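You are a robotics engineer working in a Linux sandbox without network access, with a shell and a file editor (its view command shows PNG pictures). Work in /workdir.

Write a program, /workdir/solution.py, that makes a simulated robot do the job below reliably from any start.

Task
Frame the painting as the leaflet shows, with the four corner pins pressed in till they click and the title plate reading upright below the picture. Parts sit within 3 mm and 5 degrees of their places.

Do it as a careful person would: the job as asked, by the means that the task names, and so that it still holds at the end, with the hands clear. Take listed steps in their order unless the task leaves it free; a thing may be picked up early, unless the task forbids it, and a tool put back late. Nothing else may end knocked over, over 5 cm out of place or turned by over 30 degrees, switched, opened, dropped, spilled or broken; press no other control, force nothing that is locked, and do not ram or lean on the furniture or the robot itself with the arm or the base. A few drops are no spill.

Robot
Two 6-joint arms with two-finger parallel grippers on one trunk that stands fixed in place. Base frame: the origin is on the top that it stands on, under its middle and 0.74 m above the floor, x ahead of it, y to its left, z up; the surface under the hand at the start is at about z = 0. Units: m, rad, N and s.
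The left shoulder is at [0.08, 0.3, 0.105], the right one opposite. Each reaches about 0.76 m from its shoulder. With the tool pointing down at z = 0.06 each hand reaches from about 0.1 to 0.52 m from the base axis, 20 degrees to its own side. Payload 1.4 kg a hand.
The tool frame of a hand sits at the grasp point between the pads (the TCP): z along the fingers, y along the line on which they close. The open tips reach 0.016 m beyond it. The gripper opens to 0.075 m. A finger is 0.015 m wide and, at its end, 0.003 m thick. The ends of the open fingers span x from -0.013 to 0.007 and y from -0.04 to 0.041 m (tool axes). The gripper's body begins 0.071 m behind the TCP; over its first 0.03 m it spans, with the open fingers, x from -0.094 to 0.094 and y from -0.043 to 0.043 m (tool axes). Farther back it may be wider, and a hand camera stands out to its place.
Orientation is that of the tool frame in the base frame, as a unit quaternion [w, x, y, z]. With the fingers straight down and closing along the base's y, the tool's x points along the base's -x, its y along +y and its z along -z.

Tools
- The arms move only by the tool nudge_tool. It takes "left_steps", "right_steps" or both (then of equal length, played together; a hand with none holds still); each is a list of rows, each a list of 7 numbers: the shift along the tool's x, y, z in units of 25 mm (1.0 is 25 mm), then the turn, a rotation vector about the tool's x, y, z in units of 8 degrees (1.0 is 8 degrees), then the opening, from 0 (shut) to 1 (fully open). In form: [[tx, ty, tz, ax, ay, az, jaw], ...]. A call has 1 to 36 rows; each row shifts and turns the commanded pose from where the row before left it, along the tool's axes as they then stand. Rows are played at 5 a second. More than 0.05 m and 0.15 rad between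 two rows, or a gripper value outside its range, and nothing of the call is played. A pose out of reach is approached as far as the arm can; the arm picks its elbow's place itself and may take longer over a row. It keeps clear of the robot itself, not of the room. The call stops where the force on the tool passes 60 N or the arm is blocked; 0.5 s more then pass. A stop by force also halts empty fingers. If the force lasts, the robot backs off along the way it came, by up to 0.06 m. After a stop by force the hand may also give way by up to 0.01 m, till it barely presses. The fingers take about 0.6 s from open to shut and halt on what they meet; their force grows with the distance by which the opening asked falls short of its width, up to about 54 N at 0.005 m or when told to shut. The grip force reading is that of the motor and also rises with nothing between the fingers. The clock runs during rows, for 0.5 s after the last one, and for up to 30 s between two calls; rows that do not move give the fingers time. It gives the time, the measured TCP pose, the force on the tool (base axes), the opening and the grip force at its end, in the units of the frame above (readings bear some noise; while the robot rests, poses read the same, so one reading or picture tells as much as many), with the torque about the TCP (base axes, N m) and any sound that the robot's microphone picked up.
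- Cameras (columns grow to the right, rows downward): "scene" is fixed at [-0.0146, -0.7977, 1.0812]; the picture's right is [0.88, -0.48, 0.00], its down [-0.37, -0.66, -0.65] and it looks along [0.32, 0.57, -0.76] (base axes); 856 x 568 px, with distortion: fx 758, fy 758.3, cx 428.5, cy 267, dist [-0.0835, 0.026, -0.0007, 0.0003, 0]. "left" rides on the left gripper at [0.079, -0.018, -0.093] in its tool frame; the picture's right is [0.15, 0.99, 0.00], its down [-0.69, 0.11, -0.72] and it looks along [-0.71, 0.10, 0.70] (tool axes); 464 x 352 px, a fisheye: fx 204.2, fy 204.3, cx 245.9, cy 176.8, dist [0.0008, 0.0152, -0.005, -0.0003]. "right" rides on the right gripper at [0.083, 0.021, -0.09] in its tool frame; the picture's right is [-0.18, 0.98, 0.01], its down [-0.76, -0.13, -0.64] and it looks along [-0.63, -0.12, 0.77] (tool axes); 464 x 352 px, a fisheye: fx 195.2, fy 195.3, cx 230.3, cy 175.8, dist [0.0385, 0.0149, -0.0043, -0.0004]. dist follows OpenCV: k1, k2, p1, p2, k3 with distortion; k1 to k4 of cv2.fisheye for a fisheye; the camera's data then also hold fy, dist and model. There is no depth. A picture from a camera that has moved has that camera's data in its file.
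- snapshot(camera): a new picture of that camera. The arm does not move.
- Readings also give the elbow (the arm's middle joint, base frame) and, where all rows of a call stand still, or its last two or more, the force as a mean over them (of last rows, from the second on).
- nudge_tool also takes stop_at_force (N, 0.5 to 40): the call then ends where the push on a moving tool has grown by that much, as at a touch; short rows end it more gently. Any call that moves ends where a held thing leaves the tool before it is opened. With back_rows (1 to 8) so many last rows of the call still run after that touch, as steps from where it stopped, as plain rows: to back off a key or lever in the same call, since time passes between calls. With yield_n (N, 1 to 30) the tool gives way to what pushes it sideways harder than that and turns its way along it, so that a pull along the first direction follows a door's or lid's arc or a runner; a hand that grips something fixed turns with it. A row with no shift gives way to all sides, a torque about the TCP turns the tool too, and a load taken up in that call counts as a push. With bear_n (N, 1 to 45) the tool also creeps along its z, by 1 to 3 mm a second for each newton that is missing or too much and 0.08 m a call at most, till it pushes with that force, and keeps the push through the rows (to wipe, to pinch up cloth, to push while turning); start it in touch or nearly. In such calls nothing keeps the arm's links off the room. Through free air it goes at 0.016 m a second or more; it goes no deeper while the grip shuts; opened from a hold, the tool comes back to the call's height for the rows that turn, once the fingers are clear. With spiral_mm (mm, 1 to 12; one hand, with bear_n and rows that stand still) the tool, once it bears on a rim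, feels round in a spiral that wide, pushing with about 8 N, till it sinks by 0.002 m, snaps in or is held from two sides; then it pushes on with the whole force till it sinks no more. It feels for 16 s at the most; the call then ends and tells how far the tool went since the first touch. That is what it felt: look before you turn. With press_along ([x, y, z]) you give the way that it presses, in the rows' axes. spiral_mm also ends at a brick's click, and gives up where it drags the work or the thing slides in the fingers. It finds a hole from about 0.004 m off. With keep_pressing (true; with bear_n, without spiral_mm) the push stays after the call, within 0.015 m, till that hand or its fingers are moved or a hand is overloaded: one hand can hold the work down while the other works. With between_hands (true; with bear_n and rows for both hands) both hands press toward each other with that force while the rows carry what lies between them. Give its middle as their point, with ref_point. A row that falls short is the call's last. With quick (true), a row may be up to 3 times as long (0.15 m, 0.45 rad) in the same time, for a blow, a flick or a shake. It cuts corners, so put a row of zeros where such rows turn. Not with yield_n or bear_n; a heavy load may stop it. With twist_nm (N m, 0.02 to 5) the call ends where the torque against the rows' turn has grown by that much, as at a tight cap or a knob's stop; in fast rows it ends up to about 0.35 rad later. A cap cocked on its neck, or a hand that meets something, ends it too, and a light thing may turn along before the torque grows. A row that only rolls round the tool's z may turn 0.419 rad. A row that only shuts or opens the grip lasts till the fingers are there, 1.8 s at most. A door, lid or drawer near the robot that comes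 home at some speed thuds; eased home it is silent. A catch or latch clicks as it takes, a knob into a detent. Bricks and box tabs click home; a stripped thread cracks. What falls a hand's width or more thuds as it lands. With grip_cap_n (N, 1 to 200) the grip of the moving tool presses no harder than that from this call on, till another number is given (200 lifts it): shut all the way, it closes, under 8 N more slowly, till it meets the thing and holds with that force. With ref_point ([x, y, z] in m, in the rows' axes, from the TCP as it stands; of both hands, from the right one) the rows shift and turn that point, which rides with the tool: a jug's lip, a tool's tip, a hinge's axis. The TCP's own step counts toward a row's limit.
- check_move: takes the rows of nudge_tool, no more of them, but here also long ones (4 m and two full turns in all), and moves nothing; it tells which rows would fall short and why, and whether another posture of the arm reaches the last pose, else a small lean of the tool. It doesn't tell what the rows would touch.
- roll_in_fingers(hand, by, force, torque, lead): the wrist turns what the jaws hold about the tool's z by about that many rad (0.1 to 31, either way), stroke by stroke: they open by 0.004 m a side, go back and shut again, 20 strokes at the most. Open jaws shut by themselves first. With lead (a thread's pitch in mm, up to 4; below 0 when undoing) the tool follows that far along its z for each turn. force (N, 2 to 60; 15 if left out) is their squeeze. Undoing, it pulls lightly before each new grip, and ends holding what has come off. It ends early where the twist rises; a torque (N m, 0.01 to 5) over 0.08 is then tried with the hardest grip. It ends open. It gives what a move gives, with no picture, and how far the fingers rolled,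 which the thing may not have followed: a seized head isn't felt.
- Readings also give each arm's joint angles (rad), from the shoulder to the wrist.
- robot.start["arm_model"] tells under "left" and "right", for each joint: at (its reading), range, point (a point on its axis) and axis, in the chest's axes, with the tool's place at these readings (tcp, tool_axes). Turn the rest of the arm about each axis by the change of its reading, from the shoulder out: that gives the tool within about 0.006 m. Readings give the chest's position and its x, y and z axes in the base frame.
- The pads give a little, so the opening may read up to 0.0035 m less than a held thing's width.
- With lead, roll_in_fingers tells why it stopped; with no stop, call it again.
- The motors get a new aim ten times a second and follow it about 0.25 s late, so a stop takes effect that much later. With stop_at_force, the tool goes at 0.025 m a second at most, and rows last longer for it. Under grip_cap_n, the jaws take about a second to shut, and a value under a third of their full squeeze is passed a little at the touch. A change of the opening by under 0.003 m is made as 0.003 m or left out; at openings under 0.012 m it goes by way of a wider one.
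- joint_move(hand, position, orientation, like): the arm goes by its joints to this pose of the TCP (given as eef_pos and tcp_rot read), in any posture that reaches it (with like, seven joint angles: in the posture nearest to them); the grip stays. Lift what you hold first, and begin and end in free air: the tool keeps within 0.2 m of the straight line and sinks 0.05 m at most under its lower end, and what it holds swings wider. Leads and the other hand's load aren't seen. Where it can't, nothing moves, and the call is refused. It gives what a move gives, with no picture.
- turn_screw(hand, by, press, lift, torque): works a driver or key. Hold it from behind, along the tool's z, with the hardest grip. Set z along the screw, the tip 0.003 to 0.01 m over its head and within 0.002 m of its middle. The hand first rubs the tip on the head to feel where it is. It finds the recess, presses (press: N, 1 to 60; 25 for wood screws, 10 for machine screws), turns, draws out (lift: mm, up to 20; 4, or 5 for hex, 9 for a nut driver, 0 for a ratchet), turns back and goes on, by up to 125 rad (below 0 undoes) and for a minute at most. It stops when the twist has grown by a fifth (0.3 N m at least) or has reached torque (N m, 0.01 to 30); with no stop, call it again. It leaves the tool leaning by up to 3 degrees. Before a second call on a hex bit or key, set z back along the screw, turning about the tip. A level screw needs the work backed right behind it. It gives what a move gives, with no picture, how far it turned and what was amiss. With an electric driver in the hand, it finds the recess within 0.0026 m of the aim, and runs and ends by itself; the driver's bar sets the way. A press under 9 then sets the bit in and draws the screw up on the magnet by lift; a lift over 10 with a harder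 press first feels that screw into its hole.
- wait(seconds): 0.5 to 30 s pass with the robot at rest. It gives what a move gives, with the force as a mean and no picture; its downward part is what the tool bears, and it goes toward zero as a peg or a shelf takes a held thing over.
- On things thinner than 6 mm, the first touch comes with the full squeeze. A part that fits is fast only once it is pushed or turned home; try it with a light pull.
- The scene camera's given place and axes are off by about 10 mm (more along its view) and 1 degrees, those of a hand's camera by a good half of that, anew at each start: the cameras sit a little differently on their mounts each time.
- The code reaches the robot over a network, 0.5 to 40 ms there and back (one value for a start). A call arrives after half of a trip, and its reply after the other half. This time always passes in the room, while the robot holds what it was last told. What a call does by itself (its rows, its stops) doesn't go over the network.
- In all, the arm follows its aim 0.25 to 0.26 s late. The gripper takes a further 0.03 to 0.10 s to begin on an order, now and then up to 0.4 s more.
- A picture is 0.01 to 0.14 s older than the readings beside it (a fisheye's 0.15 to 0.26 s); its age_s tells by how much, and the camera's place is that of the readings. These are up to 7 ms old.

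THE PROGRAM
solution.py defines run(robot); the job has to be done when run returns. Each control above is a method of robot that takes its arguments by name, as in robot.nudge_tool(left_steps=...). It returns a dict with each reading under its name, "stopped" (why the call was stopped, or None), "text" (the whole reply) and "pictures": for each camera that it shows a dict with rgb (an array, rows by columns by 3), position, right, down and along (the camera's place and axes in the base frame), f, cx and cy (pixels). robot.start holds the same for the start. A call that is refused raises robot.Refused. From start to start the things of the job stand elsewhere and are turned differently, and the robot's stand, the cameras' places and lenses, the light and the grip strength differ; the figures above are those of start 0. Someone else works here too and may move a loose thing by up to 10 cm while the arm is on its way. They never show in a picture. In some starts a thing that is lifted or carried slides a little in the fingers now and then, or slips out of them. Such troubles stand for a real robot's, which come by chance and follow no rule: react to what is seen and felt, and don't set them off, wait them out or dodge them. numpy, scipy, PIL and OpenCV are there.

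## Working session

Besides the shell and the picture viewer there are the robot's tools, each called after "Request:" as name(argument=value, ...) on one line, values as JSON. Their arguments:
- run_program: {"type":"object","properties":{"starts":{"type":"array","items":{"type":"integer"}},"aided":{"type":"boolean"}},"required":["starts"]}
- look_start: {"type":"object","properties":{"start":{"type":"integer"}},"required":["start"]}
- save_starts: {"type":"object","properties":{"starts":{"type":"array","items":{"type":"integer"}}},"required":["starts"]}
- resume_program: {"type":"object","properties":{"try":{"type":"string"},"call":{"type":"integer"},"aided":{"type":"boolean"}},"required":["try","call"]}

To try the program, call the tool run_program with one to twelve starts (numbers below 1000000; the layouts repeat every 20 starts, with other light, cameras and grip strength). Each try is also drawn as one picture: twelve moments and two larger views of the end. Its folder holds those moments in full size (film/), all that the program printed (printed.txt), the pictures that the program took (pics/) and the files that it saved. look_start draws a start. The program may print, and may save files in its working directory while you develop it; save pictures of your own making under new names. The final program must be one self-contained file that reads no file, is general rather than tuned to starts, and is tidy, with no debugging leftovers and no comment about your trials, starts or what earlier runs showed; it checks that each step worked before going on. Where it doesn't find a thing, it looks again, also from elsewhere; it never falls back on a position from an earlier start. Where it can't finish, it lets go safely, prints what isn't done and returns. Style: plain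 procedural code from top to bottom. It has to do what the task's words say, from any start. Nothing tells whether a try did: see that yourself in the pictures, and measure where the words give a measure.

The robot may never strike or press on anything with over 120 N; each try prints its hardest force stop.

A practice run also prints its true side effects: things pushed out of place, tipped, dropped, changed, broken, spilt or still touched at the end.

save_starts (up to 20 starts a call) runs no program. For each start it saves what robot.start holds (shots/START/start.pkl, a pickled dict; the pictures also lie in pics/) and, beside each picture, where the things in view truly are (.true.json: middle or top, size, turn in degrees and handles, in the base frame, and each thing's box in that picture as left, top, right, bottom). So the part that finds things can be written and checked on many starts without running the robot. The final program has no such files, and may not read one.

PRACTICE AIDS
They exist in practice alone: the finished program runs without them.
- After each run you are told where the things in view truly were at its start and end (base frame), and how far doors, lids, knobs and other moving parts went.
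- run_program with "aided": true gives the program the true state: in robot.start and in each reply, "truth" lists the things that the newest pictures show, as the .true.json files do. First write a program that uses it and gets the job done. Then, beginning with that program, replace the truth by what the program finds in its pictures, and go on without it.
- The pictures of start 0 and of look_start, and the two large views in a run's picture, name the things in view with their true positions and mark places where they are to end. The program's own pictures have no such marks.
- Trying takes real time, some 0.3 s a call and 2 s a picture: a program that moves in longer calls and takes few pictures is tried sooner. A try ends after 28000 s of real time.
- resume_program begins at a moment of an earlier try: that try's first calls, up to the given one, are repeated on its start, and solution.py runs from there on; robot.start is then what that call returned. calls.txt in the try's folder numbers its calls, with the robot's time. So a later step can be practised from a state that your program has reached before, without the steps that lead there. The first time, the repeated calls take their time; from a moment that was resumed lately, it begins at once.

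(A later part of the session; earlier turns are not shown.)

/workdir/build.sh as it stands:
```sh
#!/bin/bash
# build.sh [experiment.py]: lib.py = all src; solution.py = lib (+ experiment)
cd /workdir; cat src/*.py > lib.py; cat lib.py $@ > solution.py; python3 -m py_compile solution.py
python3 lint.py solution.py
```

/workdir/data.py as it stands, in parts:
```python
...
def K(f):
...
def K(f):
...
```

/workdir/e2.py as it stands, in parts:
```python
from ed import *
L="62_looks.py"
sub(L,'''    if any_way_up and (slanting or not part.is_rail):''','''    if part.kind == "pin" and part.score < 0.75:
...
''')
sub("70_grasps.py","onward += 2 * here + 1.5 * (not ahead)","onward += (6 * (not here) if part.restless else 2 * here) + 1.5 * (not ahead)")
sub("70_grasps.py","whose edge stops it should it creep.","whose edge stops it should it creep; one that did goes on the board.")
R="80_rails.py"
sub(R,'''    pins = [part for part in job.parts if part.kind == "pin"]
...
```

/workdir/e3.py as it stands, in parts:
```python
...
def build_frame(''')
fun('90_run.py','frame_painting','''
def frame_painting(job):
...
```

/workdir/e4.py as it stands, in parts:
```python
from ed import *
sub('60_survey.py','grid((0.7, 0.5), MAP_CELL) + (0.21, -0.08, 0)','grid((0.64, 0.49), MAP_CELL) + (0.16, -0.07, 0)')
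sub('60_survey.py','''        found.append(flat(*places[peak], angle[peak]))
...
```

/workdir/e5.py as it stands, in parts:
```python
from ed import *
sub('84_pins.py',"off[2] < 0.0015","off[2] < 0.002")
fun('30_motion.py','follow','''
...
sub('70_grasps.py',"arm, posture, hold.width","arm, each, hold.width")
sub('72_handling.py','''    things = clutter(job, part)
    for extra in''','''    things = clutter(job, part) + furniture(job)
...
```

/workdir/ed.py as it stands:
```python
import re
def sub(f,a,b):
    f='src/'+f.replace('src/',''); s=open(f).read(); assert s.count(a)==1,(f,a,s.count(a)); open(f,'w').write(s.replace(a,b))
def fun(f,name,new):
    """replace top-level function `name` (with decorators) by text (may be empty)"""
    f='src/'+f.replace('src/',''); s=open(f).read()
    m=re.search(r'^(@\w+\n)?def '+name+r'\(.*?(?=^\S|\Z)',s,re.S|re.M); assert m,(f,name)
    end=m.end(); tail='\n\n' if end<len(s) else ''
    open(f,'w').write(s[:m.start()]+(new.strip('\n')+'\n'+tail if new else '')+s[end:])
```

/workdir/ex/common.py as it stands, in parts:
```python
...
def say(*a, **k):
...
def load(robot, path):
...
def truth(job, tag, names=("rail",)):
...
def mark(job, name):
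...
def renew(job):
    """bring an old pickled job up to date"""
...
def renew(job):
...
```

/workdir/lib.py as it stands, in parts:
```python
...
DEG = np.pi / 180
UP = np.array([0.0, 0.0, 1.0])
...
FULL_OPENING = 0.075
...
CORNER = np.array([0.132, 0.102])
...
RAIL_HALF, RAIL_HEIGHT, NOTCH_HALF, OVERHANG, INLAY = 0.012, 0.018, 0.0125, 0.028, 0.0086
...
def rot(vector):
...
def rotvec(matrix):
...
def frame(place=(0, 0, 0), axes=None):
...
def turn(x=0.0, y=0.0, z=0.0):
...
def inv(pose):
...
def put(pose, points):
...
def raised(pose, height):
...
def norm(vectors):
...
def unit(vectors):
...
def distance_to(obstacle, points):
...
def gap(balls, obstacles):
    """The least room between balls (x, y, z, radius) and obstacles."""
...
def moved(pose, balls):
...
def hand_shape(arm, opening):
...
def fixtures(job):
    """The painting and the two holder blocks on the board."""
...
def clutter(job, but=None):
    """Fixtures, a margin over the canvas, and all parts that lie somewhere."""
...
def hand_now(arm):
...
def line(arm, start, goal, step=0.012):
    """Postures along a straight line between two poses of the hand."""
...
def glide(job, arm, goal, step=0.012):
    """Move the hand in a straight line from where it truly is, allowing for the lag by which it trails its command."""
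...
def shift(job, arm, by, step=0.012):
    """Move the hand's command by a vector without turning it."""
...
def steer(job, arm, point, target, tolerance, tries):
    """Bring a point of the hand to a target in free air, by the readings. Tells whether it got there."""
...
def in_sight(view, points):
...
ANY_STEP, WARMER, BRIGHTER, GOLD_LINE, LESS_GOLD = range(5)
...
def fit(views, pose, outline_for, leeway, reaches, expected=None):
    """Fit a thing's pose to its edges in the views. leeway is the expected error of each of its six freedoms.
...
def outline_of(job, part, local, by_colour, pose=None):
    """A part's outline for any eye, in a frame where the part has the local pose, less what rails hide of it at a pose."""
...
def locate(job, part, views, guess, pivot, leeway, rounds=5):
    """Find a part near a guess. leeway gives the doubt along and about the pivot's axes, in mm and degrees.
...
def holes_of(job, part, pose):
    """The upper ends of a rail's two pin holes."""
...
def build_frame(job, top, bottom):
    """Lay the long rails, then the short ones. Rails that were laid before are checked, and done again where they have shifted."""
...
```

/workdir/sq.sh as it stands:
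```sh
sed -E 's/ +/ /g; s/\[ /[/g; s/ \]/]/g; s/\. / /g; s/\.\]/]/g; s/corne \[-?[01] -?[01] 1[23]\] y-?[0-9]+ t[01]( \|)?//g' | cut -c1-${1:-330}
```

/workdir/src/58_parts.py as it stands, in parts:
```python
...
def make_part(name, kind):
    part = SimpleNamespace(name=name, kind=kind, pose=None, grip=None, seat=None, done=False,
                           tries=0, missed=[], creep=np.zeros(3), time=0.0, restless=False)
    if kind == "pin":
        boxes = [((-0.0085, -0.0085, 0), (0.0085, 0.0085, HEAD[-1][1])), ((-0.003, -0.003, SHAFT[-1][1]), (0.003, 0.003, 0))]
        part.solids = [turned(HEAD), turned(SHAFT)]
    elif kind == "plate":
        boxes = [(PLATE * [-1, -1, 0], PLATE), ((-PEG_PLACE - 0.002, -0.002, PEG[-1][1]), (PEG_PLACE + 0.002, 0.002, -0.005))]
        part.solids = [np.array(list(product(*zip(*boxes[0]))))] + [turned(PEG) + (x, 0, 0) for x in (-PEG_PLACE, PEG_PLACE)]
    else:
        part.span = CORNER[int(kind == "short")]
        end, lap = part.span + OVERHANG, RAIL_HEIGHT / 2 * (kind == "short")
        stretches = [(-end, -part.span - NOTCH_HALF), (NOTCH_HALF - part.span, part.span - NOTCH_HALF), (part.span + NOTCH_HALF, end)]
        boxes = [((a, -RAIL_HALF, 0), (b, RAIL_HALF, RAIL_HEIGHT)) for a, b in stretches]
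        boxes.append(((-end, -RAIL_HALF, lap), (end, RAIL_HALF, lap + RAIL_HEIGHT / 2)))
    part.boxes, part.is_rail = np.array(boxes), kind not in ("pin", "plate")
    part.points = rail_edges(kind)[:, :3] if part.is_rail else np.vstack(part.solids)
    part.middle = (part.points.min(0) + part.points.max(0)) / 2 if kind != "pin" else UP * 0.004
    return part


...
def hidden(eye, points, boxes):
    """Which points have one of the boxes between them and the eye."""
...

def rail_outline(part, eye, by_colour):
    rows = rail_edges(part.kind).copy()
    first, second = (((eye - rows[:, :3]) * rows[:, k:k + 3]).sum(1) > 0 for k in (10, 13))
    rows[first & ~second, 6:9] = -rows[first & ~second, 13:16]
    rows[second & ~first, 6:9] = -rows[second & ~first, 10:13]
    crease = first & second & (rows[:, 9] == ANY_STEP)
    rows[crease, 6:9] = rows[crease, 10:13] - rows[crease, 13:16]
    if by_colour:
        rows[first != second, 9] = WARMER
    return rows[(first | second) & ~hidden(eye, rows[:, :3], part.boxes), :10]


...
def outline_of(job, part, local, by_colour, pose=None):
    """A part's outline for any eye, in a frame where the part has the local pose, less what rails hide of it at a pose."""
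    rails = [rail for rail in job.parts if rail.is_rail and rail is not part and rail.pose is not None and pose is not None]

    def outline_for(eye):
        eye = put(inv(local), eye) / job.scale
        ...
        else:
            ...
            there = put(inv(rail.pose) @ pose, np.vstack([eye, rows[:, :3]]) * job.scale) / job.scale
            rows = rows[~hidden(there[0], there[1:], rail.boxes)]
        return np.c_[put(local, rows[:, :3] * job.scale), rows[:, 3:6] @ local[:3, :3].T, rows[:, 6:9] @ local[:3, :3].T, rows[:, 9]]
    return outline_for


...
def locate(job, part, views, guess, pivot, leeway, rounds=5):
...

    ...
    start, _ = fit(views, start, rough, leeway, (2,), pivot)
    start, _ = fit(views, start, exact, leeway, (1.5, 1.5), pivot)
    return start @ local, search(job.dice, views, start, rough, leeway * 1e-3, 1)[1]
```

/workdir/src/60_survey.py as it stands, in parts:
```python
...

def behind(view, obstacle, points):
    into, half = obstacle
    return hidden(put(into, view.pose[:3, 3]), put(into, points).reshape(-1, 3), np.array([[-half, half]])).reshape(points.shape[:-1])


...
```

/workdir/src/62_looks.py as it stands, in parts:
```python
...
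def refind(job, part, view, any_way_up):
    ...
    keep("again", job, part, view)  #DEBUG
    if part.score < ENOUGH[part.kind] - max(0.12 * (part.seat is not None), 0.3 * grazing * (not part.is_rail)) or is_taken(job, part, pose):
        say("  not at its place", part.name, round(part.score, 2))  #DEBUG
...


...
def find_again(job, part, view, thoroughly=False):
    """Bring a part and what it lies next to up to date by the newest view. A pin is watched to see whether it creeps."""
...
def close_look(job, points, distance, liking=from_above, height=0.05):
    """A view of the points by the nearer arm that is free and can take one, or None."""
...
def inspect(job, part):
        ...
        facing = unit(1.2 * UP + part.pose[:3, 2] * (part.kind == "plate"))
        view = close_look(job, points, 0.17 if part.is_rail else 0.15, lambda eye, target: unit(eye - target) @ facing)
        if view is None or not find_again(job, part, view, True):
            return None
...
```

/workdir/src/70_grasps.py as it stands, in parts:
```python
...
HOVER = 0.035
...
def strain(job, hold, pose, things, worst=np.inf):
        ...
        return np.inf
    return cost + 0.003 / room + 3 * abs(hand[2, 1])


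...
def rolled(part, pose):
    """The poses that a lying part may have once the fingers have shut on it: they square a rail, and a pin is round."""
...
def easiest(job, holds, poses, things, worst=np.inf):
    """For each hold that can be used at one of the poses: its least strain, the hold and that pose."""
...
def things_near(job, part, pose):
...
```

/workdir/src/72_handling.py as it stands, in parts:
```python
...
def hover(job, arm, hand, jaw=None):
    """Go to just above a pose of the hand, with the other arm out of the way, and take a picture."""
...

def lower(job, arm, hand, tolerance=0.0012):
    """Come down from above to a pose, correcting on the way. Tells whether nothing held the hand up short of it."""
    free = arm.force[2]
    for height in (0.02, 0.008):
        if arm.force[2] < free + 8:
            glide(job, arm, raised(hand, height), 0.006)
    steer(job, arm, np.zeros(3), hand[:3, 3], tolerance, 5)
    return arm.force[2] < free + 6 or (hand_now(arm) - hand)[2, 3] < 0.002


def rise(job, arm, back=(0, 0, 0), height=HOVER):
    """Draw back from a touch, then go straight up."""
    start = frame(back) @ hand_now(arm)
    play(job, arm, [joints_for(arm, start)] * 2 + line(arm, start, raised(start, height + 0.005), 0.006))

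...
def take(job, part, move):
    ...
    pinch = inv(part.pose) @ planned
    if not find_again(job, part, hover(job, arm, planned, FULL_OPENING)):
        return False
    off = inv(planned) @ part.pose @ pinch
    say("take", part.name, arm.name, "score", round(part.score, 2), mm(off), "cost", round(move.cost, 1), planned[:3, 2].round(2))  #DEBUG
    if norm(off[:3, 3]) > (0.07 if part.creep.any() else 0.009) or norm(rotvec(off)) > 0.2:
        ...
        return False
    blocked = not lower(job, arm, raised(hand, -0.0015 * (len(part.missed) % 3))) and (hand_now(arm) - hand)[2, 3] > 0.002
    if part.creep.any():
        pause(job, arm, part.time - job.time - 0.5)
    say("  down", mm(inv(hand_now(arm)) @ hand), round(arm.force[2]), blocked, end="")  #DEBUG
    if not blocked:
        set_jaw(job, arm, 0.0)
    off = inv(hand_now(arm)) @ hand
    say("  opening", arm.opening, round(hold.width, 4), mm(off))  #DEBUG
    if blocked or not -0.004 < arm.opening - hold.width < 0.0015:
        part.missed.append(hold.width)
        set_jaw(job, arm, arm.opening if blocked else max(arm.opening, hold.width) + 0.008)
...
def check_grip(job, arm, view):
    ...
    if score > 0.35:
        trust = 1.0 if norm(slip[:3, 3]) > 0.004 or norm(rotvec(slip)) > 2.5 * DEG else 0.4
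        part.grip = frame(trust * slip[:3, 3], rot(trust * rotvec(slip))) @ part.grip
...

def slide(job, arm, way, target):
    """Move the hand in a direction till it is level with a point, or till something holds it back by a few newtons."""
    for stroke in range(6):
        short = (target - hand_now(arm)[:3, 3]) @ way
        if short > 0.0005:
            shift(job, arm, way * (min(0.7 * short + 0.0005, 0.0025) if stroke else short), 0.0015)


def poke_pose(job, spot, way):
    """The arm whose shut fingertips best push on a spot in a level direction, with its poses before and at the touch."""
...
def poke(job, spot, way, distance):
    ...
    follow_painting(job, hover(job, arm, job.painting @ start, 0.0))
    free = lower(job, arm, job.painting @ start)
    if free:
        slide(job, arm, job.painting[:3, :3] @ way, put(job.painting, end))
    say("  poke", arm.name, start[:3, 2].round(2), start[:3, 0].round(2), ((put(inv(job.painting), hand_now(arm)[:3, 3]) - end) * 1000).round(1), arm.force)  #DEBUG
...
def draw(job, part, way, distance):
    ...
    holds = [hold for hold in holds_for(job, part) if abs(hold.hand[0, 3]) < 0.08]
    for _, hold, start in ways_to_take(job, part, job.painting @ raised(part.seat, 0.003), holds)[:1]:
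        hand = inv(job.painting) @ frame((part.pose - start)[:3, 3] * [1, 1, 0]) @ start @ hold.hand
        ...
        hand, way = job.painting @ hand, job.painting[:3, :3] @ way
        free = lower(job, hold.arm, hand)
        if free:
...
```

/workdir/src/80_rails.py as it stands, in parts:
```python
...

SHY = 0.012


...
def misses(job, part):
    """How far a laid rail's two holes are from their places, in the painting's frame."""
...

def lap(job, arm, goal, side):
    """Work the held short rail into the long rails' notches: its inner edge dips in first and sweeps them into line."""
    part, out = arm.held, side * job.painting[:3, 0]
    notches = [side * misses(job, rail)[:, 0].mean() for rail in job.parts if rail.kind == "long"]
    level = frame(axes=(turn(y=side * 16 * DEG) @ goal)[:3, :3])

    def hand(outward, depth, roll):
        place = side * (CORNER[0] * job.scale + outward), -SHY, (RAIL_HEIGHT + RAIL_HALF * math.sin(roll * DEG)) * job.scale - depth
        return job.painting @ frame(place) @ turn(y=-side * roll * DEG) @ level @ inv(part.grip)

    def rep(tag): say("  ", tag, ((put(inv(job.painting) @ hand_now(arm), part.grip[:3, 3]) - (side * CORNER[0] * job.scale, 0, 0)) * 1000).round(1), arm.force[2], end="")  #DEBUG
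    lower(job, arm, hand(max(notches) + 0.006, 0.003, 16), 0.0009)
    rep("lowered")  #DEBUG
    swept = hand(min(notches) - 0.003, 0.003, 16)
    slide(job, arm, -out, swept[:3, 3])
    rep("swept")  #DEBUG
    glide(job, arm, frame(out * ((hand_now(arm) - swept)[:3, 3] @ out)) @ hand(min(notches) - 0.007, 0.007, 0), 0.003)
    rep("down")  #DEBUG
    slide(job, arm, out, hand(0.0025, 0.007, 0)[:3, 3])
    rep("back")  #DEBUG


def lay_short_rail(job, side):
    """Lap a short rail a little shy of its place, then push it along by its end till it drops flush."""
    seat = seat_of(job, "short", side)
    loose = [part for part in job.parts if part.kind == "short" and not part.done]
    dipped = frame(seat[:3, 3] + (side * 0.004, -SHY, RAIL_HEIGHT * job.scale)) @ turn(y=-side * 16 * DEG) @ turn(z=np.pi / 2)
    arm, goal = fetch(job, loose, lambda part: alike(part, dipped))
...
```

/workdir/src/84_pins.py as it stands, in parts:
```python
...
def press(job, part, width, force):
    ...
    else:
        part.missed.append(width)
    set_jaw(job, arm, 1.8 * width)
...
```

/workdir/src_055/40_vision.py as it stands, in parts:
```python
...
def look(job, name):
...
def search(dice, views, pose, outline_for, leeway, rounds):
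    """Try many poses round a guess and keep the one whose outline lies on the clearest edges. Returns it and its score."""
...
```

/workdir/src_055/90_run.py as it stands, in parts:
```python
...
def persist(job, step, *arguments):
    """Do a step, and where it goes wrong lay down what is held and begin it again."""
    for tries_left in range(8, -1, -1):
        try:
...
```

```bash
cd /workdir && cp -r src src_061 && cat > e1.py <<'E'
from ed import *
fun('72_handling.py','lower','''
def lower(job, arm, hand, tolerance=0.0012):
    """Come down from above to a pose, correcting on the way, and ease off a touch. Returns by how much that held the hand up."""
    free = arm.force[2]
    for height in (0.02, 0.008):
        if arm.force[2] < free + 8:
            glide(job, arm, raised(hand, height), 0.006)
    steer(job, arm, np.zeros(3), hand[:3, 3], tolerance, 5)
    held_up = max(0.0, (hand_now(arm) - hand)[2, 3]) * (arm.force[2] > free + 6)
    for _ in range(5):
        if arm.force[2] > max(free, 0) + 6:
            shift(job, arm, UP * 0.00015 * arm.force[2])
    return held_up
''')
sub('72_handling.py','''    if not find_again(job, part, hover(job, arm, planned, FULL_OPENING)):
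        return False
''','''    if not find_again(job, part, hover(job, arm, planned, FULL_OPENING)):
        part.missed.append(planned)
        return False
''')
sub('72_handling.py','''    blocked = not lower(job, arm, raised(hand, -0.0015 * (len(part.missed) % 3))) and (hand_now(arm) - hand)[2, 3] > 0.002
''','''    deeper = 0.0015 * (len(part.missed) % 3)
    held_up = max(0.0, lower(job, arm, raised(hand, -deeper)) - deeper)
    blocked = held_up > 0.007
''')
sub('72_handling.py','''    off = inv(hand_now(arm)) @ hand
    say("  opening"''','''    off = inv(hand_now(arm)) @ raised(hand, 0.6 * held_up)
    say("  opening"''')
sub('72_handling.py','''round(arm.force[2]), blocked, end="")''','''round(arm.force[2]), round(held_up * 1000, 1), end="")''')
sub('72_handling.py','part.missed.append(hold.width)','part.missed.append(hand)')
sub('84_pins.py','part.missed.append(width)','part.missed.append(hand)')
fun('72_handling.py','slide','''
def slide(job, arm, way, target):
    """Move the hand in a direction till it is level with a point, or till something holds it back by a few newtons."""
    long_strokes = (target - hand_now(arm)[:3, 3]) @ way / 0.014
    for stroke in range(6 + int(long_strokes)):
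        short = (target - hand_now(arm)[:3, 3]) @ way
        if short > 0.0005 and arm.force[2] < 12:
            shift(job, arm, way * (min(short, 0.014) if stroke < long_strokes else min(0.7 * short + 0.0005, 0.0025)), 0.0015)
''')
sub('72_handling.py','''    free = lower(job, arm, job.painting @ start)
    if free:
''','''    held_up = lower(job, arm, job.painting @ start)
    free = held_up < 0.004
    if free:
        shift(job, arm, UP * 0.002 * (held_up > 0))
''')
sub('72_handling.py','free = lower(job, hold.arm, hand)','free = lower(job, hold.arm, hand) < 0.003')
sub('70_grasps.py','''    return cost + 0.003 / room + 3 * abs(hand[2, 1])
''','''    shape = hand_shape(arm, min(hold.width + 0.025, FULL_OPENING))
    room_behind = gap(moved(hand, shape[shape[:, 2] < -0.045]), things)
    return cost + 0.003 / room + 300 * max(0.0, 0.016 - room_behind) + 3 * abs(hand[2, 1])
''')
fun('70_grasps.py','ways_to_take','''
def misgivings(job, part, pose, hold, things):
    """What speaks against a hold that is in reach: it is like one that failed, or things hide the part from the last look."""
    hand = pose @ hold.hand
    eye, points = (raised(hand, HOVER) @ hold.arm.mount)[:3, 3], put(pose, part.points[::6] * job.scale)
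    unseen = 0.0 if part.is_rail else hidden_by(things, eye, points + 0.001 * UP).mean()
    same_pinch = sum((failed[:3, 1] @ hand[:3, 1]) ** 4 for failed in part.missed)
    same_hold = sum(norm(rotvec(inv(failed) @ hand)) < 0.4 for failed in part.missed)
    return 25 * unseen ** 2 + 0.7 * same_pinch + same_hold ** 2


def ways_to_take(job, part, pose, holds):
    """The holds by which a lying part can be taken, tipping it a little if need be, the best first."""
    poses, things = rolled(part, pose), things_near(job, part, pose)
    ways = easiest(job, holds, poses, things)
    if part.kind != "pin" and not (ways and ways[0][0] < 7):
        ways = easiest(job, holds, [raised(poses[0] @ frame(part.middle) @ turn(x=angle * DEG) @ frame(-part.middle), 0.00015 * abs(angle))
                                    for angle in (0, -12, 12, -24, 24)], things)
    return sorted([(cost + misgivings(job, part, start, hold, things), hold, start) for cost, hold, start in ways], key=lambda way: way[0])
''')
sub('58_parts.py','''def rail_outline(''','''def hidden_by(obstacles, eye, points):
    return np.any([hidden(put(into, eye), put(into, points), np.array([[-half, half]])) for into, half in obstacles], axis=0)


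def rail_outline(''')
fun('60_survey.py','behind','''
def behind(view, obstacle, points):
    return hidden_by([obstacle], view.pose[:3, 3], points.reshape(-1, 3)).reshape(points.shape[:-1])
''')
sub('58_parts.py','less what rails hide of it at a pose','less what rails and holder hide at a pose')
sub('58_parts.py','''            rows = rows[~hidden(there[0], there[1:], rail.boxes)]
''','''            rows = rows[~hidden(there[0], there[1:], rail.boxes)]
        if pose is not None and not part.is_rail:
            rows = rows[~hidden_by(fixtures(job)[-1:], put(pose, eye * job.scale), put(pose, rows[:, :3] * job.scale))]
''')
sub('62_looks.py','max(0.12 * (part.seat is not None), 0.3 * grazing * (not part.is_rail))','max(0.12 * (part.seat is not None), 0.1 * (part.kind == "pin"), 0.3 * grazing * (not part.is_rail))')
sub('80_rails.py','''.round(1), arm.force[2], end="")  #DEBUG''','''.round(1), arm.force[2], end=""); globals().get("LAP") and LAP(job, arm)  #DEBUG''')
sub('90_run.py','range(8, -1, -1)','range(14, -1, -1)')
E
python3 e1.py; sed -n '/^def look(/,/^def edge(/p' src/40_vision.py | head -120; cat ex/p7.py; grep -n "def go_and_look" -A45 src/*.py | cut -d- -f3- | head -80
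```

```text
def look(job, name):
    return make_view(job, name, job.robot.snapshot(camera=name)["pictures"][name])


def from_above(eye, target):
    return unit(eye - target)[2]


def unblocked(eye, points, balls):
    """Which points have none of the balls between them and the eye."""
    way, centres = unit(points - eye), balls[:, :3] - eye
    along = way @ centres.T
    return ~((norm(centres) ** 2 - along ** 2 < (balls[:, 3] + 0.002) ** 2) & (along > 0) & (along < norm(points - eye)[:, None])).any(1)


def go_and_look(job, arm, points, distance, liking=from_above, height=0.06, farthest=1.5):
    """Bring a hand's camera to where it sees the points well, the first one above all. Returns a view or None."""
    picture = arm.lens
    blank = SimpleNamespace(picture=picture, clear=cv2.erode(hand_mask(arm, picture, FULL_OPENING), np.ones((21, 21)), borderValue=0))
    bearing = math.atan2(*(points[0] - arm.base)[1::-1])
    mate, options = other(job, arm), []
    theirs = np.vstack([link_balls(mate, mate.joints), moved(hand_now(mate), hand_shape(mate, mate.opening))])
    for lean, side, roll, x, y, away in job.dice.uniform([-0.5, -1, -2, -0.7, -0.8, 0.9], [1.1, 1, 2, 0.7, 0.1, farthest], (1800, 6)):
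        hand = flat(*points[0], bearing) @ turn(y=-lean) @ turn(x=side) @ turn(z=roll) @ DOWN
        hand = hand @ frame(-put(arm.mount, unit(np.array([x, y, 1])) * distance * away))
        joints = joints_for(arm, hand)
        if slack(arm, joints) > 0.08:
            blank.pose = hand @ arm.mount
            cost = 0.4 * away + 0.03 * np.abs(joints - arm.joints).max()
            seen = in_sight(blank, points) & unblocked(blank.pose[:3, 3], points, theirs)
            options.append((2 * seen.mean() + liking(blank.pose[:3, 3], points[0]) - cost, joints, hand))
    shape, things, ways = hand_shape(arm, FULL_OPENING), clutter(job), 0
    for _, joints, hand in sorted(options, key=lambda option: -option[0]):
        balls = moved(hand, shape)
        if gap(balls, floors(job)) > height and gap(balls, things) > 0.02 and elbow_room(job, arm, joints, FULL_OPENING) > 0.025:
            path, ways = find_way(job, arm, joints), ways + 1
            if path is not None:
                follow(job, arm, path, FULL_OPENING)
                return look(job, arm.name)
            if ways == 3:
                break
    return None


def pixels(view, points):
    return project(view.picture, put(inv(view.pose), points))


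def sample(image, at):
    """The image's values at any array of pixel positions."""
    count = at.size // 2
    padded = np.zeros((count // 128 + 1, 128, 2), np.float32)
    padded.reshape(-1, 2)[:count] = at.reshape(-1, 2)
    values = cv2.remap(image, padded, None, cv2.INTER_LINEAR).reshape((-1,) + image.shape[2:])
    return values[:count].reshape(at.shape[:-1] + image.shape[2:])


def in_sight(view, points):
    return sample(view.clear, pixels(view, points)) > 0


def on_plane(view, at, pose):
    """Where the rays through pixels meet the pose's x-y plane, in that pose's frame."""
    camera = inv(pose) @ view.pose
    way = rays(view.picture, at) @ camera[:3, :3].T
    return camera[:3, 3] - way * (camera[2, 3] / np.minimum(way[..., 2:], -1e-3))


def grid(half, cell):
    """Points of a flat grid round the origin; x runs along the columns, y along the rows."""
    x, y = np.meshgrid(*[np.arange(-round(h / cell), round(h / cell) + 1) * cell for h in half])
    return np.stack([x, y, 0 * x], -1)


def blur(image, sigma):
    return cv2.GaussianBlur(np.float32(image), (0, 0), sigma)


def hues(log):
    """Redness and yellowness, which shadows leave nearly alone."""
    return np.stack([log[..., 0] - log[..., 1], log[..., 1] - log[..., 2]], -1)


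def warmth(log):
    return log @ np.float32([1, -0.7, -0.3])


def brass(log):
    """Yellowness that is neither that of red wood nor that of green grass."""
    red = log[..., 0] - log[..., 1]
    return log[..., 1] - log[..., 2] - 0.8 * red + 4 * np.minimum(red + 0.04, 0)


def solve(residuals, count, steps=6):
    """Robust Gauss-Newton. residuals(x) gives (measured, prior) terms in units of their expected error."""
    x = np.zeros(count)
    for i in range(steps):
        measured, prior = residuals(x)
        both = np.r_[measured, prior]
        slope = np.stack([np.concatenate(residuals(x + 1e-6 * e)) - both for e in np.eye(count)], 1) / 1e-6
        spread = max(1.5, 1.5 * np.median(np.abs(measured))) if len(measured) and i < steps - 2 else 1.5
        weight = np.r_[1 / (1 + (measured / spread) ** 2), np.ones(len(prior))]
        normal = slope.T @ (slope * weight[:, None])
        x = x - np.linalg.solve(normal, slope.T @ (both * weight))
    return x, normal


# ---------------------------------------------------------------- fitting outlines
# An outline is an array of rows: point, direction along the edge, direction across it and the kind of edge.

ANY_STEP, WARMER, BRIGHTER, GOLD_LINE, LESS_GOLD = range(5)


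def edge(a, b, across, kind, spacing=0.004):
CALL = 543
def main(robot):
    job, _ = load(robot, "/workdir/runs/054_start28/m543.pkl"); renew(job)
    job.parts = [p for p in job.parts if p.pose is None or p.pose[0, 3] > 0]
    persist(job, set_pin, sorted(SIGNS)[1])
    persist(job, set_pin, sorted(SIGNS)[3])
    persist(job, set_plate)
src/40_vision.py:63:def go_and_look(job, arm, points, distance, liking=from_above, height=0.06, farthest=1.5):
    """Bring a hand's camera to where it sees the points well, the first one above all. Returns a view or None."""
    picture = arm.lens
    blank = SimpleNamespace(picture=picture, clear=cv2.erode(hand_mask(arm, picture, FULL_OPENING), np.ones((21, 21)), borderValue=0))
    bearing = math.atan2(*(points[0] - arm.base)[1::-1])
    mate, options = other(job, arm), []
    theirs = np.vstack([link_balls(mate, mate.joints), moved(hand_now(mate), hand_shape(mate, mate.opening))])
    for lean, side, roll, x, y, away in job.dice.uniform([-0.5, -1, -2, -0.7, -0.8, 0.9], [1.1, 1, 2, 0.7, 0.1, farthest], (1800, 6)):
        hand = flat(*points[0], bearing) @ turn(y=-lean) @ turn(x=side) @ turn(z=roll) @ DOWN
        hand = hand @ frame(-put(arm.mount, unit(np.array([x, y, 1])) * distance * away))
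        joints = joints_for(arm, hand)
        if slack(arm, joints) > 0.08:
            blank.pose = hand @ arm.mount
            cost = 0.4 * away + 0.03 * np.abs(joints - arm.joints).max()
            seen = in_sight(blank, points) & unblocked(blank.pose[:3, 3], points, theirs)
            options.append((2 * seen.mean() + liking(blank.pose[:3, 3], points[0]) - cost, joints, hand))
    shape, things, ways = hand_shape(arm, FULL_OPENING), clutter(job), 0
    for _, joints, hand in sorted(options, key=lambda option: -option[0]):
        balls = moved(hand, shape)
        if gap(balls, floors(job)) > height and gap(balls, things) > 0.02 and elbow_room(job, arm, joints, FULL_OPENING) > 0.025:
            path, ways = find_way(job, arm, joints), ways + 1
            if path is not None:
                follow(job, arm, path, FULL_OPENING)
                return look(job, arm.name)
            if ways == 3:
                break
    return None


def pixels(view, points):
    return project(view.picture, put(inv(view.pose), points))


def sample(image, at):
    """The image's values at any array of pixel positions."""
    count = at.size // 2
    padded = np.zeros((count // 128 + 1, 128, 2), np.float32)
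    padded.reshape(-1, 2)[:count] = at.reshape(-1, 2)
    values = cv2.remap(image, padded, None, cv2.INTER_LINEAR).reshape((-1,) + image.shape[2:])
    return values[:count].reshape(at.shape[:-1] + image.shape[2:])


def in_sight(view, points):
    return sample(view.clear, pixels(view, points)) > 0
```

```bash
cd /workdir && cat > e2.py <<'E'
from ed import *
sub('62_looks.py','''        view = close_look(job, points, 0.17 if part.is_rail else 0.15, lambda eye, target: unit(eye - target) @ facing)
''','''        beside = [thing for thing in clutter(job, part) if distance_to(thing, points[0]) < 0.04 and not part.is_rail]
        view = close_look(job, points, 0.17 if part.is_rail else 0.15,
                          lambda eye, target: unit(eye - target) @ facing - hidden_by(beside, eye, points).mean())
''')
E
python3 e2.py; cat > ex/r1.py <<'E'
CALL = 611
def LAP(job, arm):
    say(); truth(job, "")
def main(robot):
    job, _ = load(robot, "/workdir/runs/061_start55/m611.pkl"); renew(job)
    for p in job.parts: p.missed = []
    top, bottom = sorted([p for p in job.parts if p.kind == "long"], key=lambda p: p.drilled)
    for _ in range(2):
        try:
            return build_frame(job, top, bottom)
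        except Trouble as t: say("TROUBLE", t)
        mark(job, "x")
E
./build.sh ex/common.py ex/r1.py
```

```text
(no output)
```

Request:
resume_program(try="061_start55", call=611, aided=true)

```text
start 55: the program ran to its end; ended at 1863 s after 160 calls; force stops 0; side effects: none; picture: runs/063_start55/film.png
truly, at the start (base frame, m): drilled frame rail middle [0.502, 0.576, 0.008], turned -5.0 degrees; long frame rail middle [0.429, 0.517, 0.008], turned 176.0 degrees; short frame rail middle [0.398, 0.076, 0.008], turned 171.0 degrees; short frame rail middle [0.22, -0.12, 0.007], turned 143.0 degrees; title plate middle [0.432, 0.476, 0.008], turned 3.0 degrees; corner pin middle [0.524, 0.116, 0.008], turned 173.0 degrees; corner pin middle [0.557, 0.047, 0.008], turned 5.0 degrees; corner pin middle [0.429, -0.117, 0.008], turned -153.0 degrees; mounted painting middle [0.412, 0.297, 0.006], turned -94.0 degrees; framing board middle [0.412, 0.297, 0.012], turned -94.0 degrees
truly, at the end (base frame, m): drilled frame rail middle [0.314, 0.303, 0.017], turned -94.0 degrees; long frame rail middle [0.51, 0.286, 0.017], turned 86.0 degrees; short frame rail middle [0.402, 0.168, 0.017], turned 175.0 degrees; short frame rail middle [0.405, 0.425, 0.029], turned -4.0 degrees; title plate middle [0.432, 0.476, 0.008], turned 3.0 degrees; corner pin middle [0.17, 0.029, 0.004], turned -147.0 degrees; corner pin middle [0.54, 0.05, 0.008], turned 93.0 degrees; corner pin middle [0.459, -0.096, 0.008], turned 118.0 degrees; mounted painting middle [0.412, 0.297, 0.006], turned -94.0 degrees; framing board middle [0.412, 0.297, 0.012], turned -94.0 degrees; framing leaflet middle [0.675, 0.276, 0.124], turned -94.0 degrees
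```

```bash
cd /workdir && cat runs/062*/out.txt | bash sq.sh 200
```

```text
cat: 'runs/062*/out.txt': No such file or directory
```

```bash
cd /workdir; ls runs | tail -3; cat runs/063*/out.txt | bash sq.sh 200
```

```text
061_start55
061_start60
063_start55
clear short rail [-0.128 -0.017 0.01] 2.3
take short rail left score 0.77 [-1.85 -1.24 -1.61] [2.71 -0.24 0.22] cost 2.3 [0.02 -0 -1]
 down [-0.17 0.02 1.33] [0.01 0.04 -0.43] 1 0.0 opening 0.0225 0.0233 [-0.19 0.3 0.62] [-0.14 -0.02 -0.54]
 in hand 0.86 [0.81 0.07 2.59] [-0.39 0.1 0.11] 0.0225
 see long rail True [[1.3, -0.7, -0.1], [1.3, 0.2, 0.0]]
 T paint [0 -0 1] drill [0 1 9] y0 t0 | long [1 -0 9] y0 t0 | short [0 1 9] y-1 t0
 see long rail True [[0.3, 0.1, -0.2], [0.3, 0.9, -0.1]]
 T paint [-1 -1 -0] drill [0 1 9] y0 t0 | long [1 -0 9] y0 t0 | short [0 1 9] y-1 t0
 see short rail True [[-0.0, 0.0, -0.7], [0.2, 0.0, -0.9]]
 T paint [1 -1 -1] drill [0 1 9] y0 t0 | long [1 -0 9] y0 t0 | short [0 1 9] y-1 t0
plan short rail [-0.167 -0.204 -0.013] (2.7, True)
take short rail left score 0.85 [-6.93 0.41 0.02] [-0.05 -0.01 0.18] cost 2.7 [-0 -0 -1]
 down [-0.18 -0.48 1.2] [0.21 -0.01 0.37] 2 0.0 opening 0.0225 0.0233 [-0.49 -0.45 0.77] [0.26 -0.12 0.19]
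 in hand 0.75 [0.39 0.21 -0.56] [-0.15 0.42 -0.05] 0.0225
 lowered [-5.8 -12.8 17.3] 0.48
 T paint [0 -0 0] drill [1 1 9] y0 t0 | long [0 -0 9] y0 t0 | short [0 1 9] y-1 t0 | short [-3 -20 28] y-1 t17
 swept [2.8 -11.1 16.7] -0.69
 T paint [0 -0 0] drill [1 1 9] y0 t0 | long [1 -0 9] y0 t0 | short [0 1 9] y-1 t0 | short [6 -18 27] y-1 t18
 down [6.5 -12.2 12.1] -1.67
 T paint [0 -0 0] drill [7 1 9] y0 t0 | long [1 -0 9] y0 t0 | short [3 1 9] y1 t0 | short [8 -18 24] y0 t2
 back [-2.1 -12.2 12.6] -1.3
 T paint [0 -0 0] drill [1 1 9] y0 t0 | long [1 -0 9] y0 t0 | short [0 1 9] y-1 t0 | short [-0 -18 24] y0 t1
 see short rail False [[-3.8, 185.3, 13.3], [-0.7, -209.9, 11.9]]
 T paint [1 -0 -2] drill [0 1 9] y0 t0 | long [2 -0 9] y0 t0 | short [0 0 9] y-1 t0 | short [-0 -17 21] y0 t3
TROUBLE the short rail does not lie as it should
=== MARK x call 693 t 1705.0 real 907 cpu 33
clear short rail [-0.128 -0.018 0.011] 2.2
take short rail left score 0.76 [-2.12 -2.33 -1.4] [2.09 1.09 0.3] cost 2.2 [0.04 -0 -1]
 down [-0.06 0.25 0.49] [-0.38 0.26 -0.25] 1 0.0 opening 0.0225 0.0233 [0.07 -0.17 0.68] [-0.52 0.2 -0.13]
 in hand 0.86 [0.92 0.16 1.49] [-0.45 0.14 -0.12] 0.0225
 see long rail True [[3.2, 0.1, -0.0], [3.2, -0.1, -0.1]]
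 T paint [-0 1 2] drill [1 1 9] y0 t0 | long [1 -0 9] y0 t0 | short [0 1 9] y-1 t0
 see long rail True [[0.7, 0.1, 0.0], [0.7, 1.1, -0.0]]
 T paint [3 -1 -0] drill [0 1 9] y0 t0 | long [2 -0 9] y0 t0 | short [0 1 9] y-1 t0
 see short rail True [[-0.1, 0.2, -0.7], [0.7, 0.2, -1.4]]
 T paint [-0 1 -1] drill [1 1 9] y0 t0 | long [1 -0 9] y0 t0 | short [0 1 9] y-1 t0
plan short rail [-0.162 -0.205 -0.013] (2.7, True)
take short rail left score 0.84 [-6.69 -2.21 0] [0.01 -0.02 0.35] cost 2.7 [-0 -0 -1]
 down [0.63 0.22 0.5] [0.15 0.2 0.04] 2 0.0 opening 0.0225 0.0233 [0.85 0.46 0.61] [0.16 0.4 -0.08]
 in hand 0.75 [-0.69 0 -1.15] [0.06 0.34 -0.24] 0.0225
 lowered [-6 -12.7 17.5] 0.63
 T paint [1 0 0] drill [1 1 9] y0 t0 | long [1 -0 9] y0 t0 | short [0 1 9] y-1 t0 | short [-1 -18 28] y-1 t16
 swept [3.8 -11.4 17.2] -0.03
 T paint [1 0 0] drill [3 1 9] y0 t0 | long [3 -0 9] y0 t0 | short [2 1 9] y-1 t0 | short [7 -17 27] y-1 t18
 down [7.4 -11 11.6] -0.95
 T paint [1 0 0] drill [8 1 9] y0 t0 | long [3 -0 9] y0 t0 | short [4 1 9] y1 t0 | short [9 -16 23] y0 t2
 back [-2.3 -12.7 12.2] -0.36
 T paint [1 0 0] drill [2 1 9] y0 t0 | long [3 -0 9] y0 t0 | short [2 1 9] y-1 t0 | short [1 -16 23] y0 t2
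 see short rail True [[1.7, -16.8, 6.5], [-1.7, -17.0, 15.5]]
 T paint [-1 1 -1] drill [2 1 9] y0 t0 | long [3 -0 9] y0 t0 | short [2 1 9] y-1 t0 | short [1 -18 21] y0 t3
TROUBLE the short rail does not drop into the notches
=== MARK x call 771 t 1863.3 real 1032 cpu 62
```

```bash
cd /workdir && sed -n '/^def shift_by_holes/,/^def [a-z_]*(.*X/p' src/59_holes.py | head -24; sed -n '/^def edges_in/,/^def search/p' src/40_vision.py; cat > t75.py <<'E'
# dataset: in-hand views of short rails with the true along-axis error
from data import *
import re
D=[]
for d in sorted(glob.glob('runs/05[1-9]*')+glob.glob('runs/06*')):
    try: L=open(d+'/out.txt').read().split('\n')
    except: continue
    ks=sorted(glob.glob(d+'/k*_hand.pkl')); hs=[i for i,l in enumerate(L) if 'in hand' in l]
    if len(ks)!=len(hs): continue
    for f,i in zip(ks,hs):
        if 'lowered' in L[i+1] and 'see short rail True' in L[i+1]:
            back=float(re.search(r'back \[\s*\S+\s+(\S+)',L[i+1]).group(1)); seen=eval(L[i+1].split('True')[1])
            D.append((f,np.mean(seen,0)[1]-back))
D+=[('runs/061_start55/k077_hand.pkl',-4),('runs/061_start55/k091_hand.pkl',-5)]+[(f,e) for f,e in zip(sorted(glob.glob('runs/063_start55/k*_hand.pkl'))[1:2],(-6,))]
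pickle.dump(D,open('inhand.pkl','wb')); print(len(D),[(f[5:8]+f[14:16],round(float(e),1)) for f,e in D])
E
python3 t75.py
```

```text
def shift_by_holes(job, part, views, pose):
    """The shift along its length that brings a rail's holes to where the views show them, or None."""
    places = grid((0.08, 0.002), 0.001)
    dark = [max(0.0, pose[2, 2]) * np.max([darkness(view, pose, places.reshape(-1, 3) + hole, HOLE_RADIUS * job.scale) for view in views], axis=0)
            for hole in holes_of(job, part, frame())]
    dark, shifts = np.reshape(dark, (2,) + places.shape[:2]).max(1), places[0, :, 0]
    worth = np.where(np.abs(shifts) < 0.024, dark.sum(0), 2 * dark.min(0)) - 5 * np.abs(shifts)
    return pose[:3, 0] * shifts[worth.argmax()] if worth.max() > 0.45 else None


# ---------------------------------------------------------------- reading the plate

@lru_cache
def lettering():
    """The title as it stands on the plate's face, in half millimetres, bottom row first."""
    image = cv2.putText(np.zeros((200, 900), np.uint8), TITLE, (20, 150), cv2.FONT_HERSHEY_SIMPLEX, 4, 255, 16)
    x, y, width, height = cv2.boundingRect(image)
    return blur(np.pad(cv2.resize(image[y:y + height, x:x + width][::-1], (111, 17), interpolation=cv2.INTER_AREA), 3), 1.3)


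def ink_on(job, pose, view, half):
    """A flat picture of the plane of the plate's face, or None where the view does not show it."""
    face = put(pose, (grid(half, 0.0005) + UP * PLATE[2]) * job.scale)
    if unit(view.pose[:3, 3] - pose[:3, 3]) @ pose[:3, 2] < 0.35 or in_sight(view, face).mean() < 0.8:
def edges_in(view, pose, outline):
    """The outline's points that are in sight, their kinds, their pixels and steps across them of a pixel or a millimetre."""
    outline = outline[in_sight(view, put(pose, outline[:, :3]))]
    points = outline[:, :3]
    at = pixels(view, put(pose, points))
    normal = unit(pixels(view, put(pose, points + 1e-4 * outline[:, 3:6])) - at)[:, ::-1] * [1, -1]
    normal[((pixels(view, put(pose, points + 1e-4 * outline[:, 6:9])) - at) * normal).sum(1) < 0] *= -1
    step = np.maximum(1, 0.0008 * view.picture["f"] / norm(put(pose, points) - view.pose[:3, 3]))
    return points, outline[:, 9], at, normal * step[:, None]


def trace(view, pose, outline, reach):
    """Search the picture across each edge point. Returns points, normals, pixels found and how many were in sight."""
    points, kind, at, normal = edges_in(view, pose, outline)
    offsets = np.arange(-reach - 1.5, reach + 1.6, 0.5)
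    strip = at[:, None] + offsets[:, None] * normal[:, None]
    rgb = np.mean([sample(view.rgb, strip + k * normal[:, None, ::-1] * [1, -1]) for k in (-1, 0, 1)], axis=0)
    strength = edge_strength(rgb[:, :-4], rgb[:, 2:-2], rgb[:, 4:], rgb.mean(1, keepdims=True), kind)
    best = (strength[:, 1:-1] * (1 - 0.4 * (offsets[3:-3] / reach) ** 2)).argmax(1) + 1
    before, peak, after = (strength[np.arange(len(at)), best + k] for k in (-1, 0, 1))
    found = at + normal * (offsets[best + 2] + 0.25 * (after - before) / np.maximum(2 * peak - before - after, 1e-6))[:, None]
    good = (peak > 0.03) & (peak >= before) & (peak >= after) & (sample(view.clear, found) > 0)
    return points[good], (normal / norm(normal)[:, None] ** 2)[good], found[good], len(at)


def search(dice, views, pose, outline_for, leeway, rounds):
26 [('05123', -0.1), ('05123', 1.8), ('05135', -1.5), ('05135', -1.1), ('05139', -2.2), ('05139', -6.7), ('05139', 1.6), ('05140', -3.4), ('05140', -1.0), ('05428', -2.2), ('05428', -2.3), ('06129', -0.2), ('06129', 1.6), ('06132', -1.5), ('06132', 3.2), ('06141', -7.1), ('06141', 2.6), ('06143', -1.5), ('06143', -2.0), ('06155', -0.8), ('06155', 2.0), ('06155', -3.2), ('06155', -6.2), ('06155', -4.0), ('06155', -5.0), ('06355', -6.0)]
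```

```bash
cd /workdir && cat > t76.py <<'E'
from data import *
D=pickle.load(open('inhand.pkl','rb')); R=[]
for f,e in D:
    job,part,vs=K(f); v=vs[0]; arm=v.arm; hand=v.pose@inv(arm.mount)
    pivot=hand@frame(axes=part.grip[:3,:3]); guess=hand@part.grip
    pose,score=locate(job,part,[v],guess,pivot,(6,1,2,.2,2,.7),10)
    slip=inv(hand)@pose@inv(part.grip); trust=1.0 if norm(slip[:3,3])>.004 or norm(rotvec(slip))>2.5*DEG else .4
    bel=hand@frame(trust*slip[:3,3],rot(trust*rotvec(slip)))@part.grip
    Y=job.painting[:3,1]; ty=bel[:3,3]@Y+e/1000
    def rep(p): return [(p[:3,3]@Y-ty)*1000,(p[2,3]-guess[2,3])*1000,(p[2,0]-guess[2,0])*np.sign(p[:3,0]@Y)/DEG]
    out=[rep(guess)[0],rep(bel)[0]]+rep(pose)
    local=inv(pivot)@guess; exact=outline_of(job,part,local,False)
    lw=np.multiply((6,1,3,.2,2,.7),[.001]*3+[DEG]*3)
    p2,_=fit([v],pose@inv(local),exact,lw,(1.5,1.5,1.5),pivot); out+=rep(p2@local)
    def top(eye):
        r=exact(eye); h=holes_of(job,part,local)
        return r[(r[:,9]==GOLD_LINE)|(cdist(r[:,:3],h).min(1)<.005)]
    p3,_=fit([v],pose@inv(local),top,lw,(1.5,1.5,1.5),pivot); out+=rep(p3@local)
    s=np.sign(v.pose[:3,2]@Y); R.append(np.array(out)*[s,s,s,1,s,s,1,s,s,1,s])
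    print(f[5:8],f[14:16],int(s),in_sight(v,holes_of(job,part,pose)).sum(),np.round(R[-1],1))
R=np.array(R); print(R.mean(0),R.std(0))
E
python3 t76.py | bash sq.sh
```

```text
051 23 1 2 [0.3 0.1 -0.2 -1.2 -0.3 -0.2 -1.2 -0.3 -0.4 0 -1]
051 23 1 1 [-1.5 -1.8 -2.2 -0.5 -2.1 -2.1 -0.9 -2.3 -2.4 0.9 0.6]
051 35 1 1 [1 1.5 2.2 1.6 -1.1 1.9 1.7 -1.1 -3.8 3 -0]
051 35 1 2 [-0.6 1.1 1.1 3.1 2.6 1.2 3.1 2.7 0.1 4.8 1.8]
051 39 1 0 [2 2.1 2.4 -0.5 -0.2 2.5 -0.8 -0.1 2.1 1.7 -0.6]
051 39 1 0 [7.2 6.7 6.1 2.6 -0.7 6 3 -0.8 7.1 3.3 0.8]
051 39 1 2 [-3 -1.6 0.6 -1.5 0.3 0.6 -1.5 0.3 0.2 0.2 -0.7]
051 40 1 1 [-0 3.4 3.4 -2.5 1.8 2.7 -3.2 0.6 1.4 -2.3 -1.5]
051 40 1 1 [0.7 1 1.5 -0.9 0.1 1.4 -0.8 -0 0.9 0.6 -0.6]
054 28 1 2 [1.9 2.2 2.6 -2.3 0.1 2.6 -2.2 0 1.7 -0.2 -1]
054 28 1 2 [-3.6 2.3 2.3 -2.7 -1.6 2.3 -2.6 -1.4 -4.6 -0.8 -1.6]
061 29 1 2 [0.7 0.2 -0.6 0.1 0.4 0.5 0.2 0.1 0.3 2 -0.9]
061 29 1 2 [-2.1 -1.6 -0.8 -0.7 -0.1 -0.6 -0.8 -0 -3.6 0.5 -0.8]
061 32 1 1 [1.3 1.5 1.8 1.3 -0.7 2.9 0.5 -0.5 -3.3 2.6 0]
061 32 1 1 [-3 -3.2 -3.4 0.8 -0.5 -3.3 0.4 -0.3 -3.6 1.1 -0.7]
061 41 1 1 [7.2 7.1 7 0.6 -0.2 2.5 1 0.5 -3.2 2.8 0.9]
061 41 1 1 [-3.3 -2.6 -1.6 -0.1 -0.4 -2.9 0.1 -0.2 -8.3 1.3 0.2]
061 43 1 1 [1.4 1.5 1.6 0.1 -0.1 -0.6 0.5 0.1 -2.7 1.4 0]
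061 43 1 0 [2.6 2 2 -3.4 -1.5 1.7 -3.5 -1.5 2.5 2.5 0.6]
061 55 1 1 [-0.4 0.8 2.6 -1 -0.8 1.2 -0.8 -0.4 -3.5 1.6 -0.4]
061 55 1 2 [-4.1 -2 -2 4.2 0.9 -2 4.2 0.8 -2.6 5.9 -0.3]
061 55 1 1 [3.3 3.2 3.2 0.6 -0.1 4.2 0.1 -0 0.1 2.3 -0.2]
061 55 1 1 [6.7 6.2 5.6 -1.1 0.9 4 -0.3 0.8 0.3 1.8 0.5]
061 55 1 1 [3.8 4 4.3 1.7 -0.5 3 1.2 0.1 -1.8 3.7 0]
061 55 1 1 [4.6 5 5.5 -0 -0.5 1.3 1.6 -0.4 -2.3 2.9 -0.1]
063 55 1 1 [6.8 6 4.8 0.9 -0.2 3.9 1.2 -0.1 0.8 2.8 -0.2]
[1.148 1.742 1.913 -0.031 -0.176 1.334 0.011 -0.134 -1.098 1.788 -0.194] [3.355 2.862 2.661 1.768 0.978 2.233 1.828 0.897 2.97 1.708 0.761]
```

```bash
cd /workdir && cat > e3.py <<'E'
from ed import *
sub('58_parts.py','''    start, _ = fit(views, start, exact, leeway, (1.5, 1.5), pivot)
''','''    leeway[0] = max(leeway[0], 2 * leeway[2] * part.is_rail)
    start, _ = fit(views, start, exact, leeway, (1.5, 1.5), pivot)
''')
sub('58_parts.py','tries=0, missed','tries=0, laps=0, missed')
sub('72_handling.py','trust = 1.0 if norm(slip[:3, 3]) > 0.004 or norm(rotvec(slip)) > 2.5 * DEG else 0.4','trust = 1.0 if norm(slip[:3, 3]) > 0.004 or norm(rotvec(slip)) > 2.5 * DEG else 0.55')
sub('80_rails.py','SHY = 0.012\n','SHY, ROLL = 0.012, 22 * DEG\n')
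fun('80_rails.py','lap','''
def lap(job, arm, goal, side):
    """Work the held short rail into the long rails' notches: its inner edge dips in first and sweeps them into line."""
    part, out = arm.held, side * job.painting[:3, 0]
    notches = [side * misses(job, rail)[:, 0].mean() for rail in job.parts if rail.kind == "long"]
    level = frame(axes=(turn(y=side * ROLL) @ goal)[:3, :3])
    dipped = (0.0045, 0.006, 0.003)[part.laps % 3]
    part.laps += 1

    def hand(outward, depth, roll):
        place = side * (CORNER[0] * job.scale + outward), -SHY, (RAIL_HEIGHT + RAIL_HALF * math.sin(roll)) * job.scale - depth
        return job.painting @ frame(place) @ turn(y=-side * roll) @ level @ inv(part.grip)

    def rep(tag): say("  ", tag, ((put(inv(job.painting) @ hand_now(arm), part.grip[:3, 3]) - (side * CORNER[0] * job.scale, 0, 0)) * 1000).round(1), arm.force[2], end=""); globals().get("LAP") and LAP(job, arm)  #DEBUG
    lower(job, arm, hand(max(notches) + 0.005, dipped, ROLL), 0.0009)
    rep("lowered")  #DEBUG
    swept = hand(min(notches) - 0.003, dipped, ROLL)
    slide(job, arm, -out, swept[:3, 3])
    rep("swept")  #DEBUG
    glide(job, arm, frame(out * ((hand_now(arm) - swept)[:3, 3] @ out)) @ hand(min(notches) - 0.007, dipped + 0.003, 0), 0.003)
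    rep("down")  #DEBUG
    slide(job, arm, out, hand(0.0025, 0.007, 0)[:3, 3])
    rep("back")  #DEBUG
''')
sub('80_rails.py','turn(y=-side * 16 * DEG)','turn(y=-side * ROLL)')
E
python3 e3.py; cat >> ex/common.py <<'E'
_renew4 = renew
def renew(job):
    for p in job.parts: p.laps = getattr(p, "laps", 0); p.missed = [m for m in p.missed if np.ndim(m) == 2]
    return _renew4(job)
E
./build.sh ex/common.py ex/r1.py
```

```text
(no output)
```

Request:
resume_program(try="061_start55", call=611, aided=true)

```text
start 55: the program ran to its end; ended at 1870 s after 167 calls; force stops 0; side effects: none; picture: runs/064_start55/film.png
truly, at the start (base frame, m): drilled frame rail middle [0.502, 0.576, 0.008], turned -5.0 degrees; long frame rail middle [0.429, 0.517, 0.008], turned 176.0 degrees; short frame rail middle [0.398, 0.076, 0.008], turned 171.0 degrees; short frame rail middle [0.22, -0.12, 0.007], turned 143.0 degrees; title plate middle [0.432, 0.476, 0.008], turned 3.0 degrees; corner pin middle [0.524, 0.116, 0.008], turned 173.0 degrees; corner pin middle [0.557, 0.047, 0.008], turned 5.0 degrees; corner pin middle [0.429, -0.117, 0.008], turned -153.0 degrees; mounted painting middle [0.412, 0.297, 0.006], turned -94.0 degrees; framing board middle [0.412, 0.297, 0.012], turned -94.0 degrees
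truly, at the end (base frame, m): drilled frame rail middle [0.313, 0.303, 0.017], turned -94.0 degrees; long frame rail middle [0.511, 0.285, 0.017], turned 85.0 degrees; short frame rail middle [0.402, 0.167, 0.017], turned 175.0 degrees; short frame rail middle [0.405, 0.425, 0.029], turned -3.0 degrees; title plate middle [0.432, 0.476, 0.008], turned 3.0 degrees; corner pin middle [0.17, 0.029, 0.004], turned -147.0 degrees; corner pin middle [0.54, 0.05, 0.008], turned 93.0 degrees; corner pin middle [0.459, -0.096, 0.008], turned 118.0 degrees; mounted painting middle [0.412, 0.297, 0.006], turned -94.0 degrees; framing board middle [0.412, 0.297, 0.012], turned -94.0 degrees; framing leaflet middle [0.675, 0.276, 0.124], turned -94.0 degrees
```

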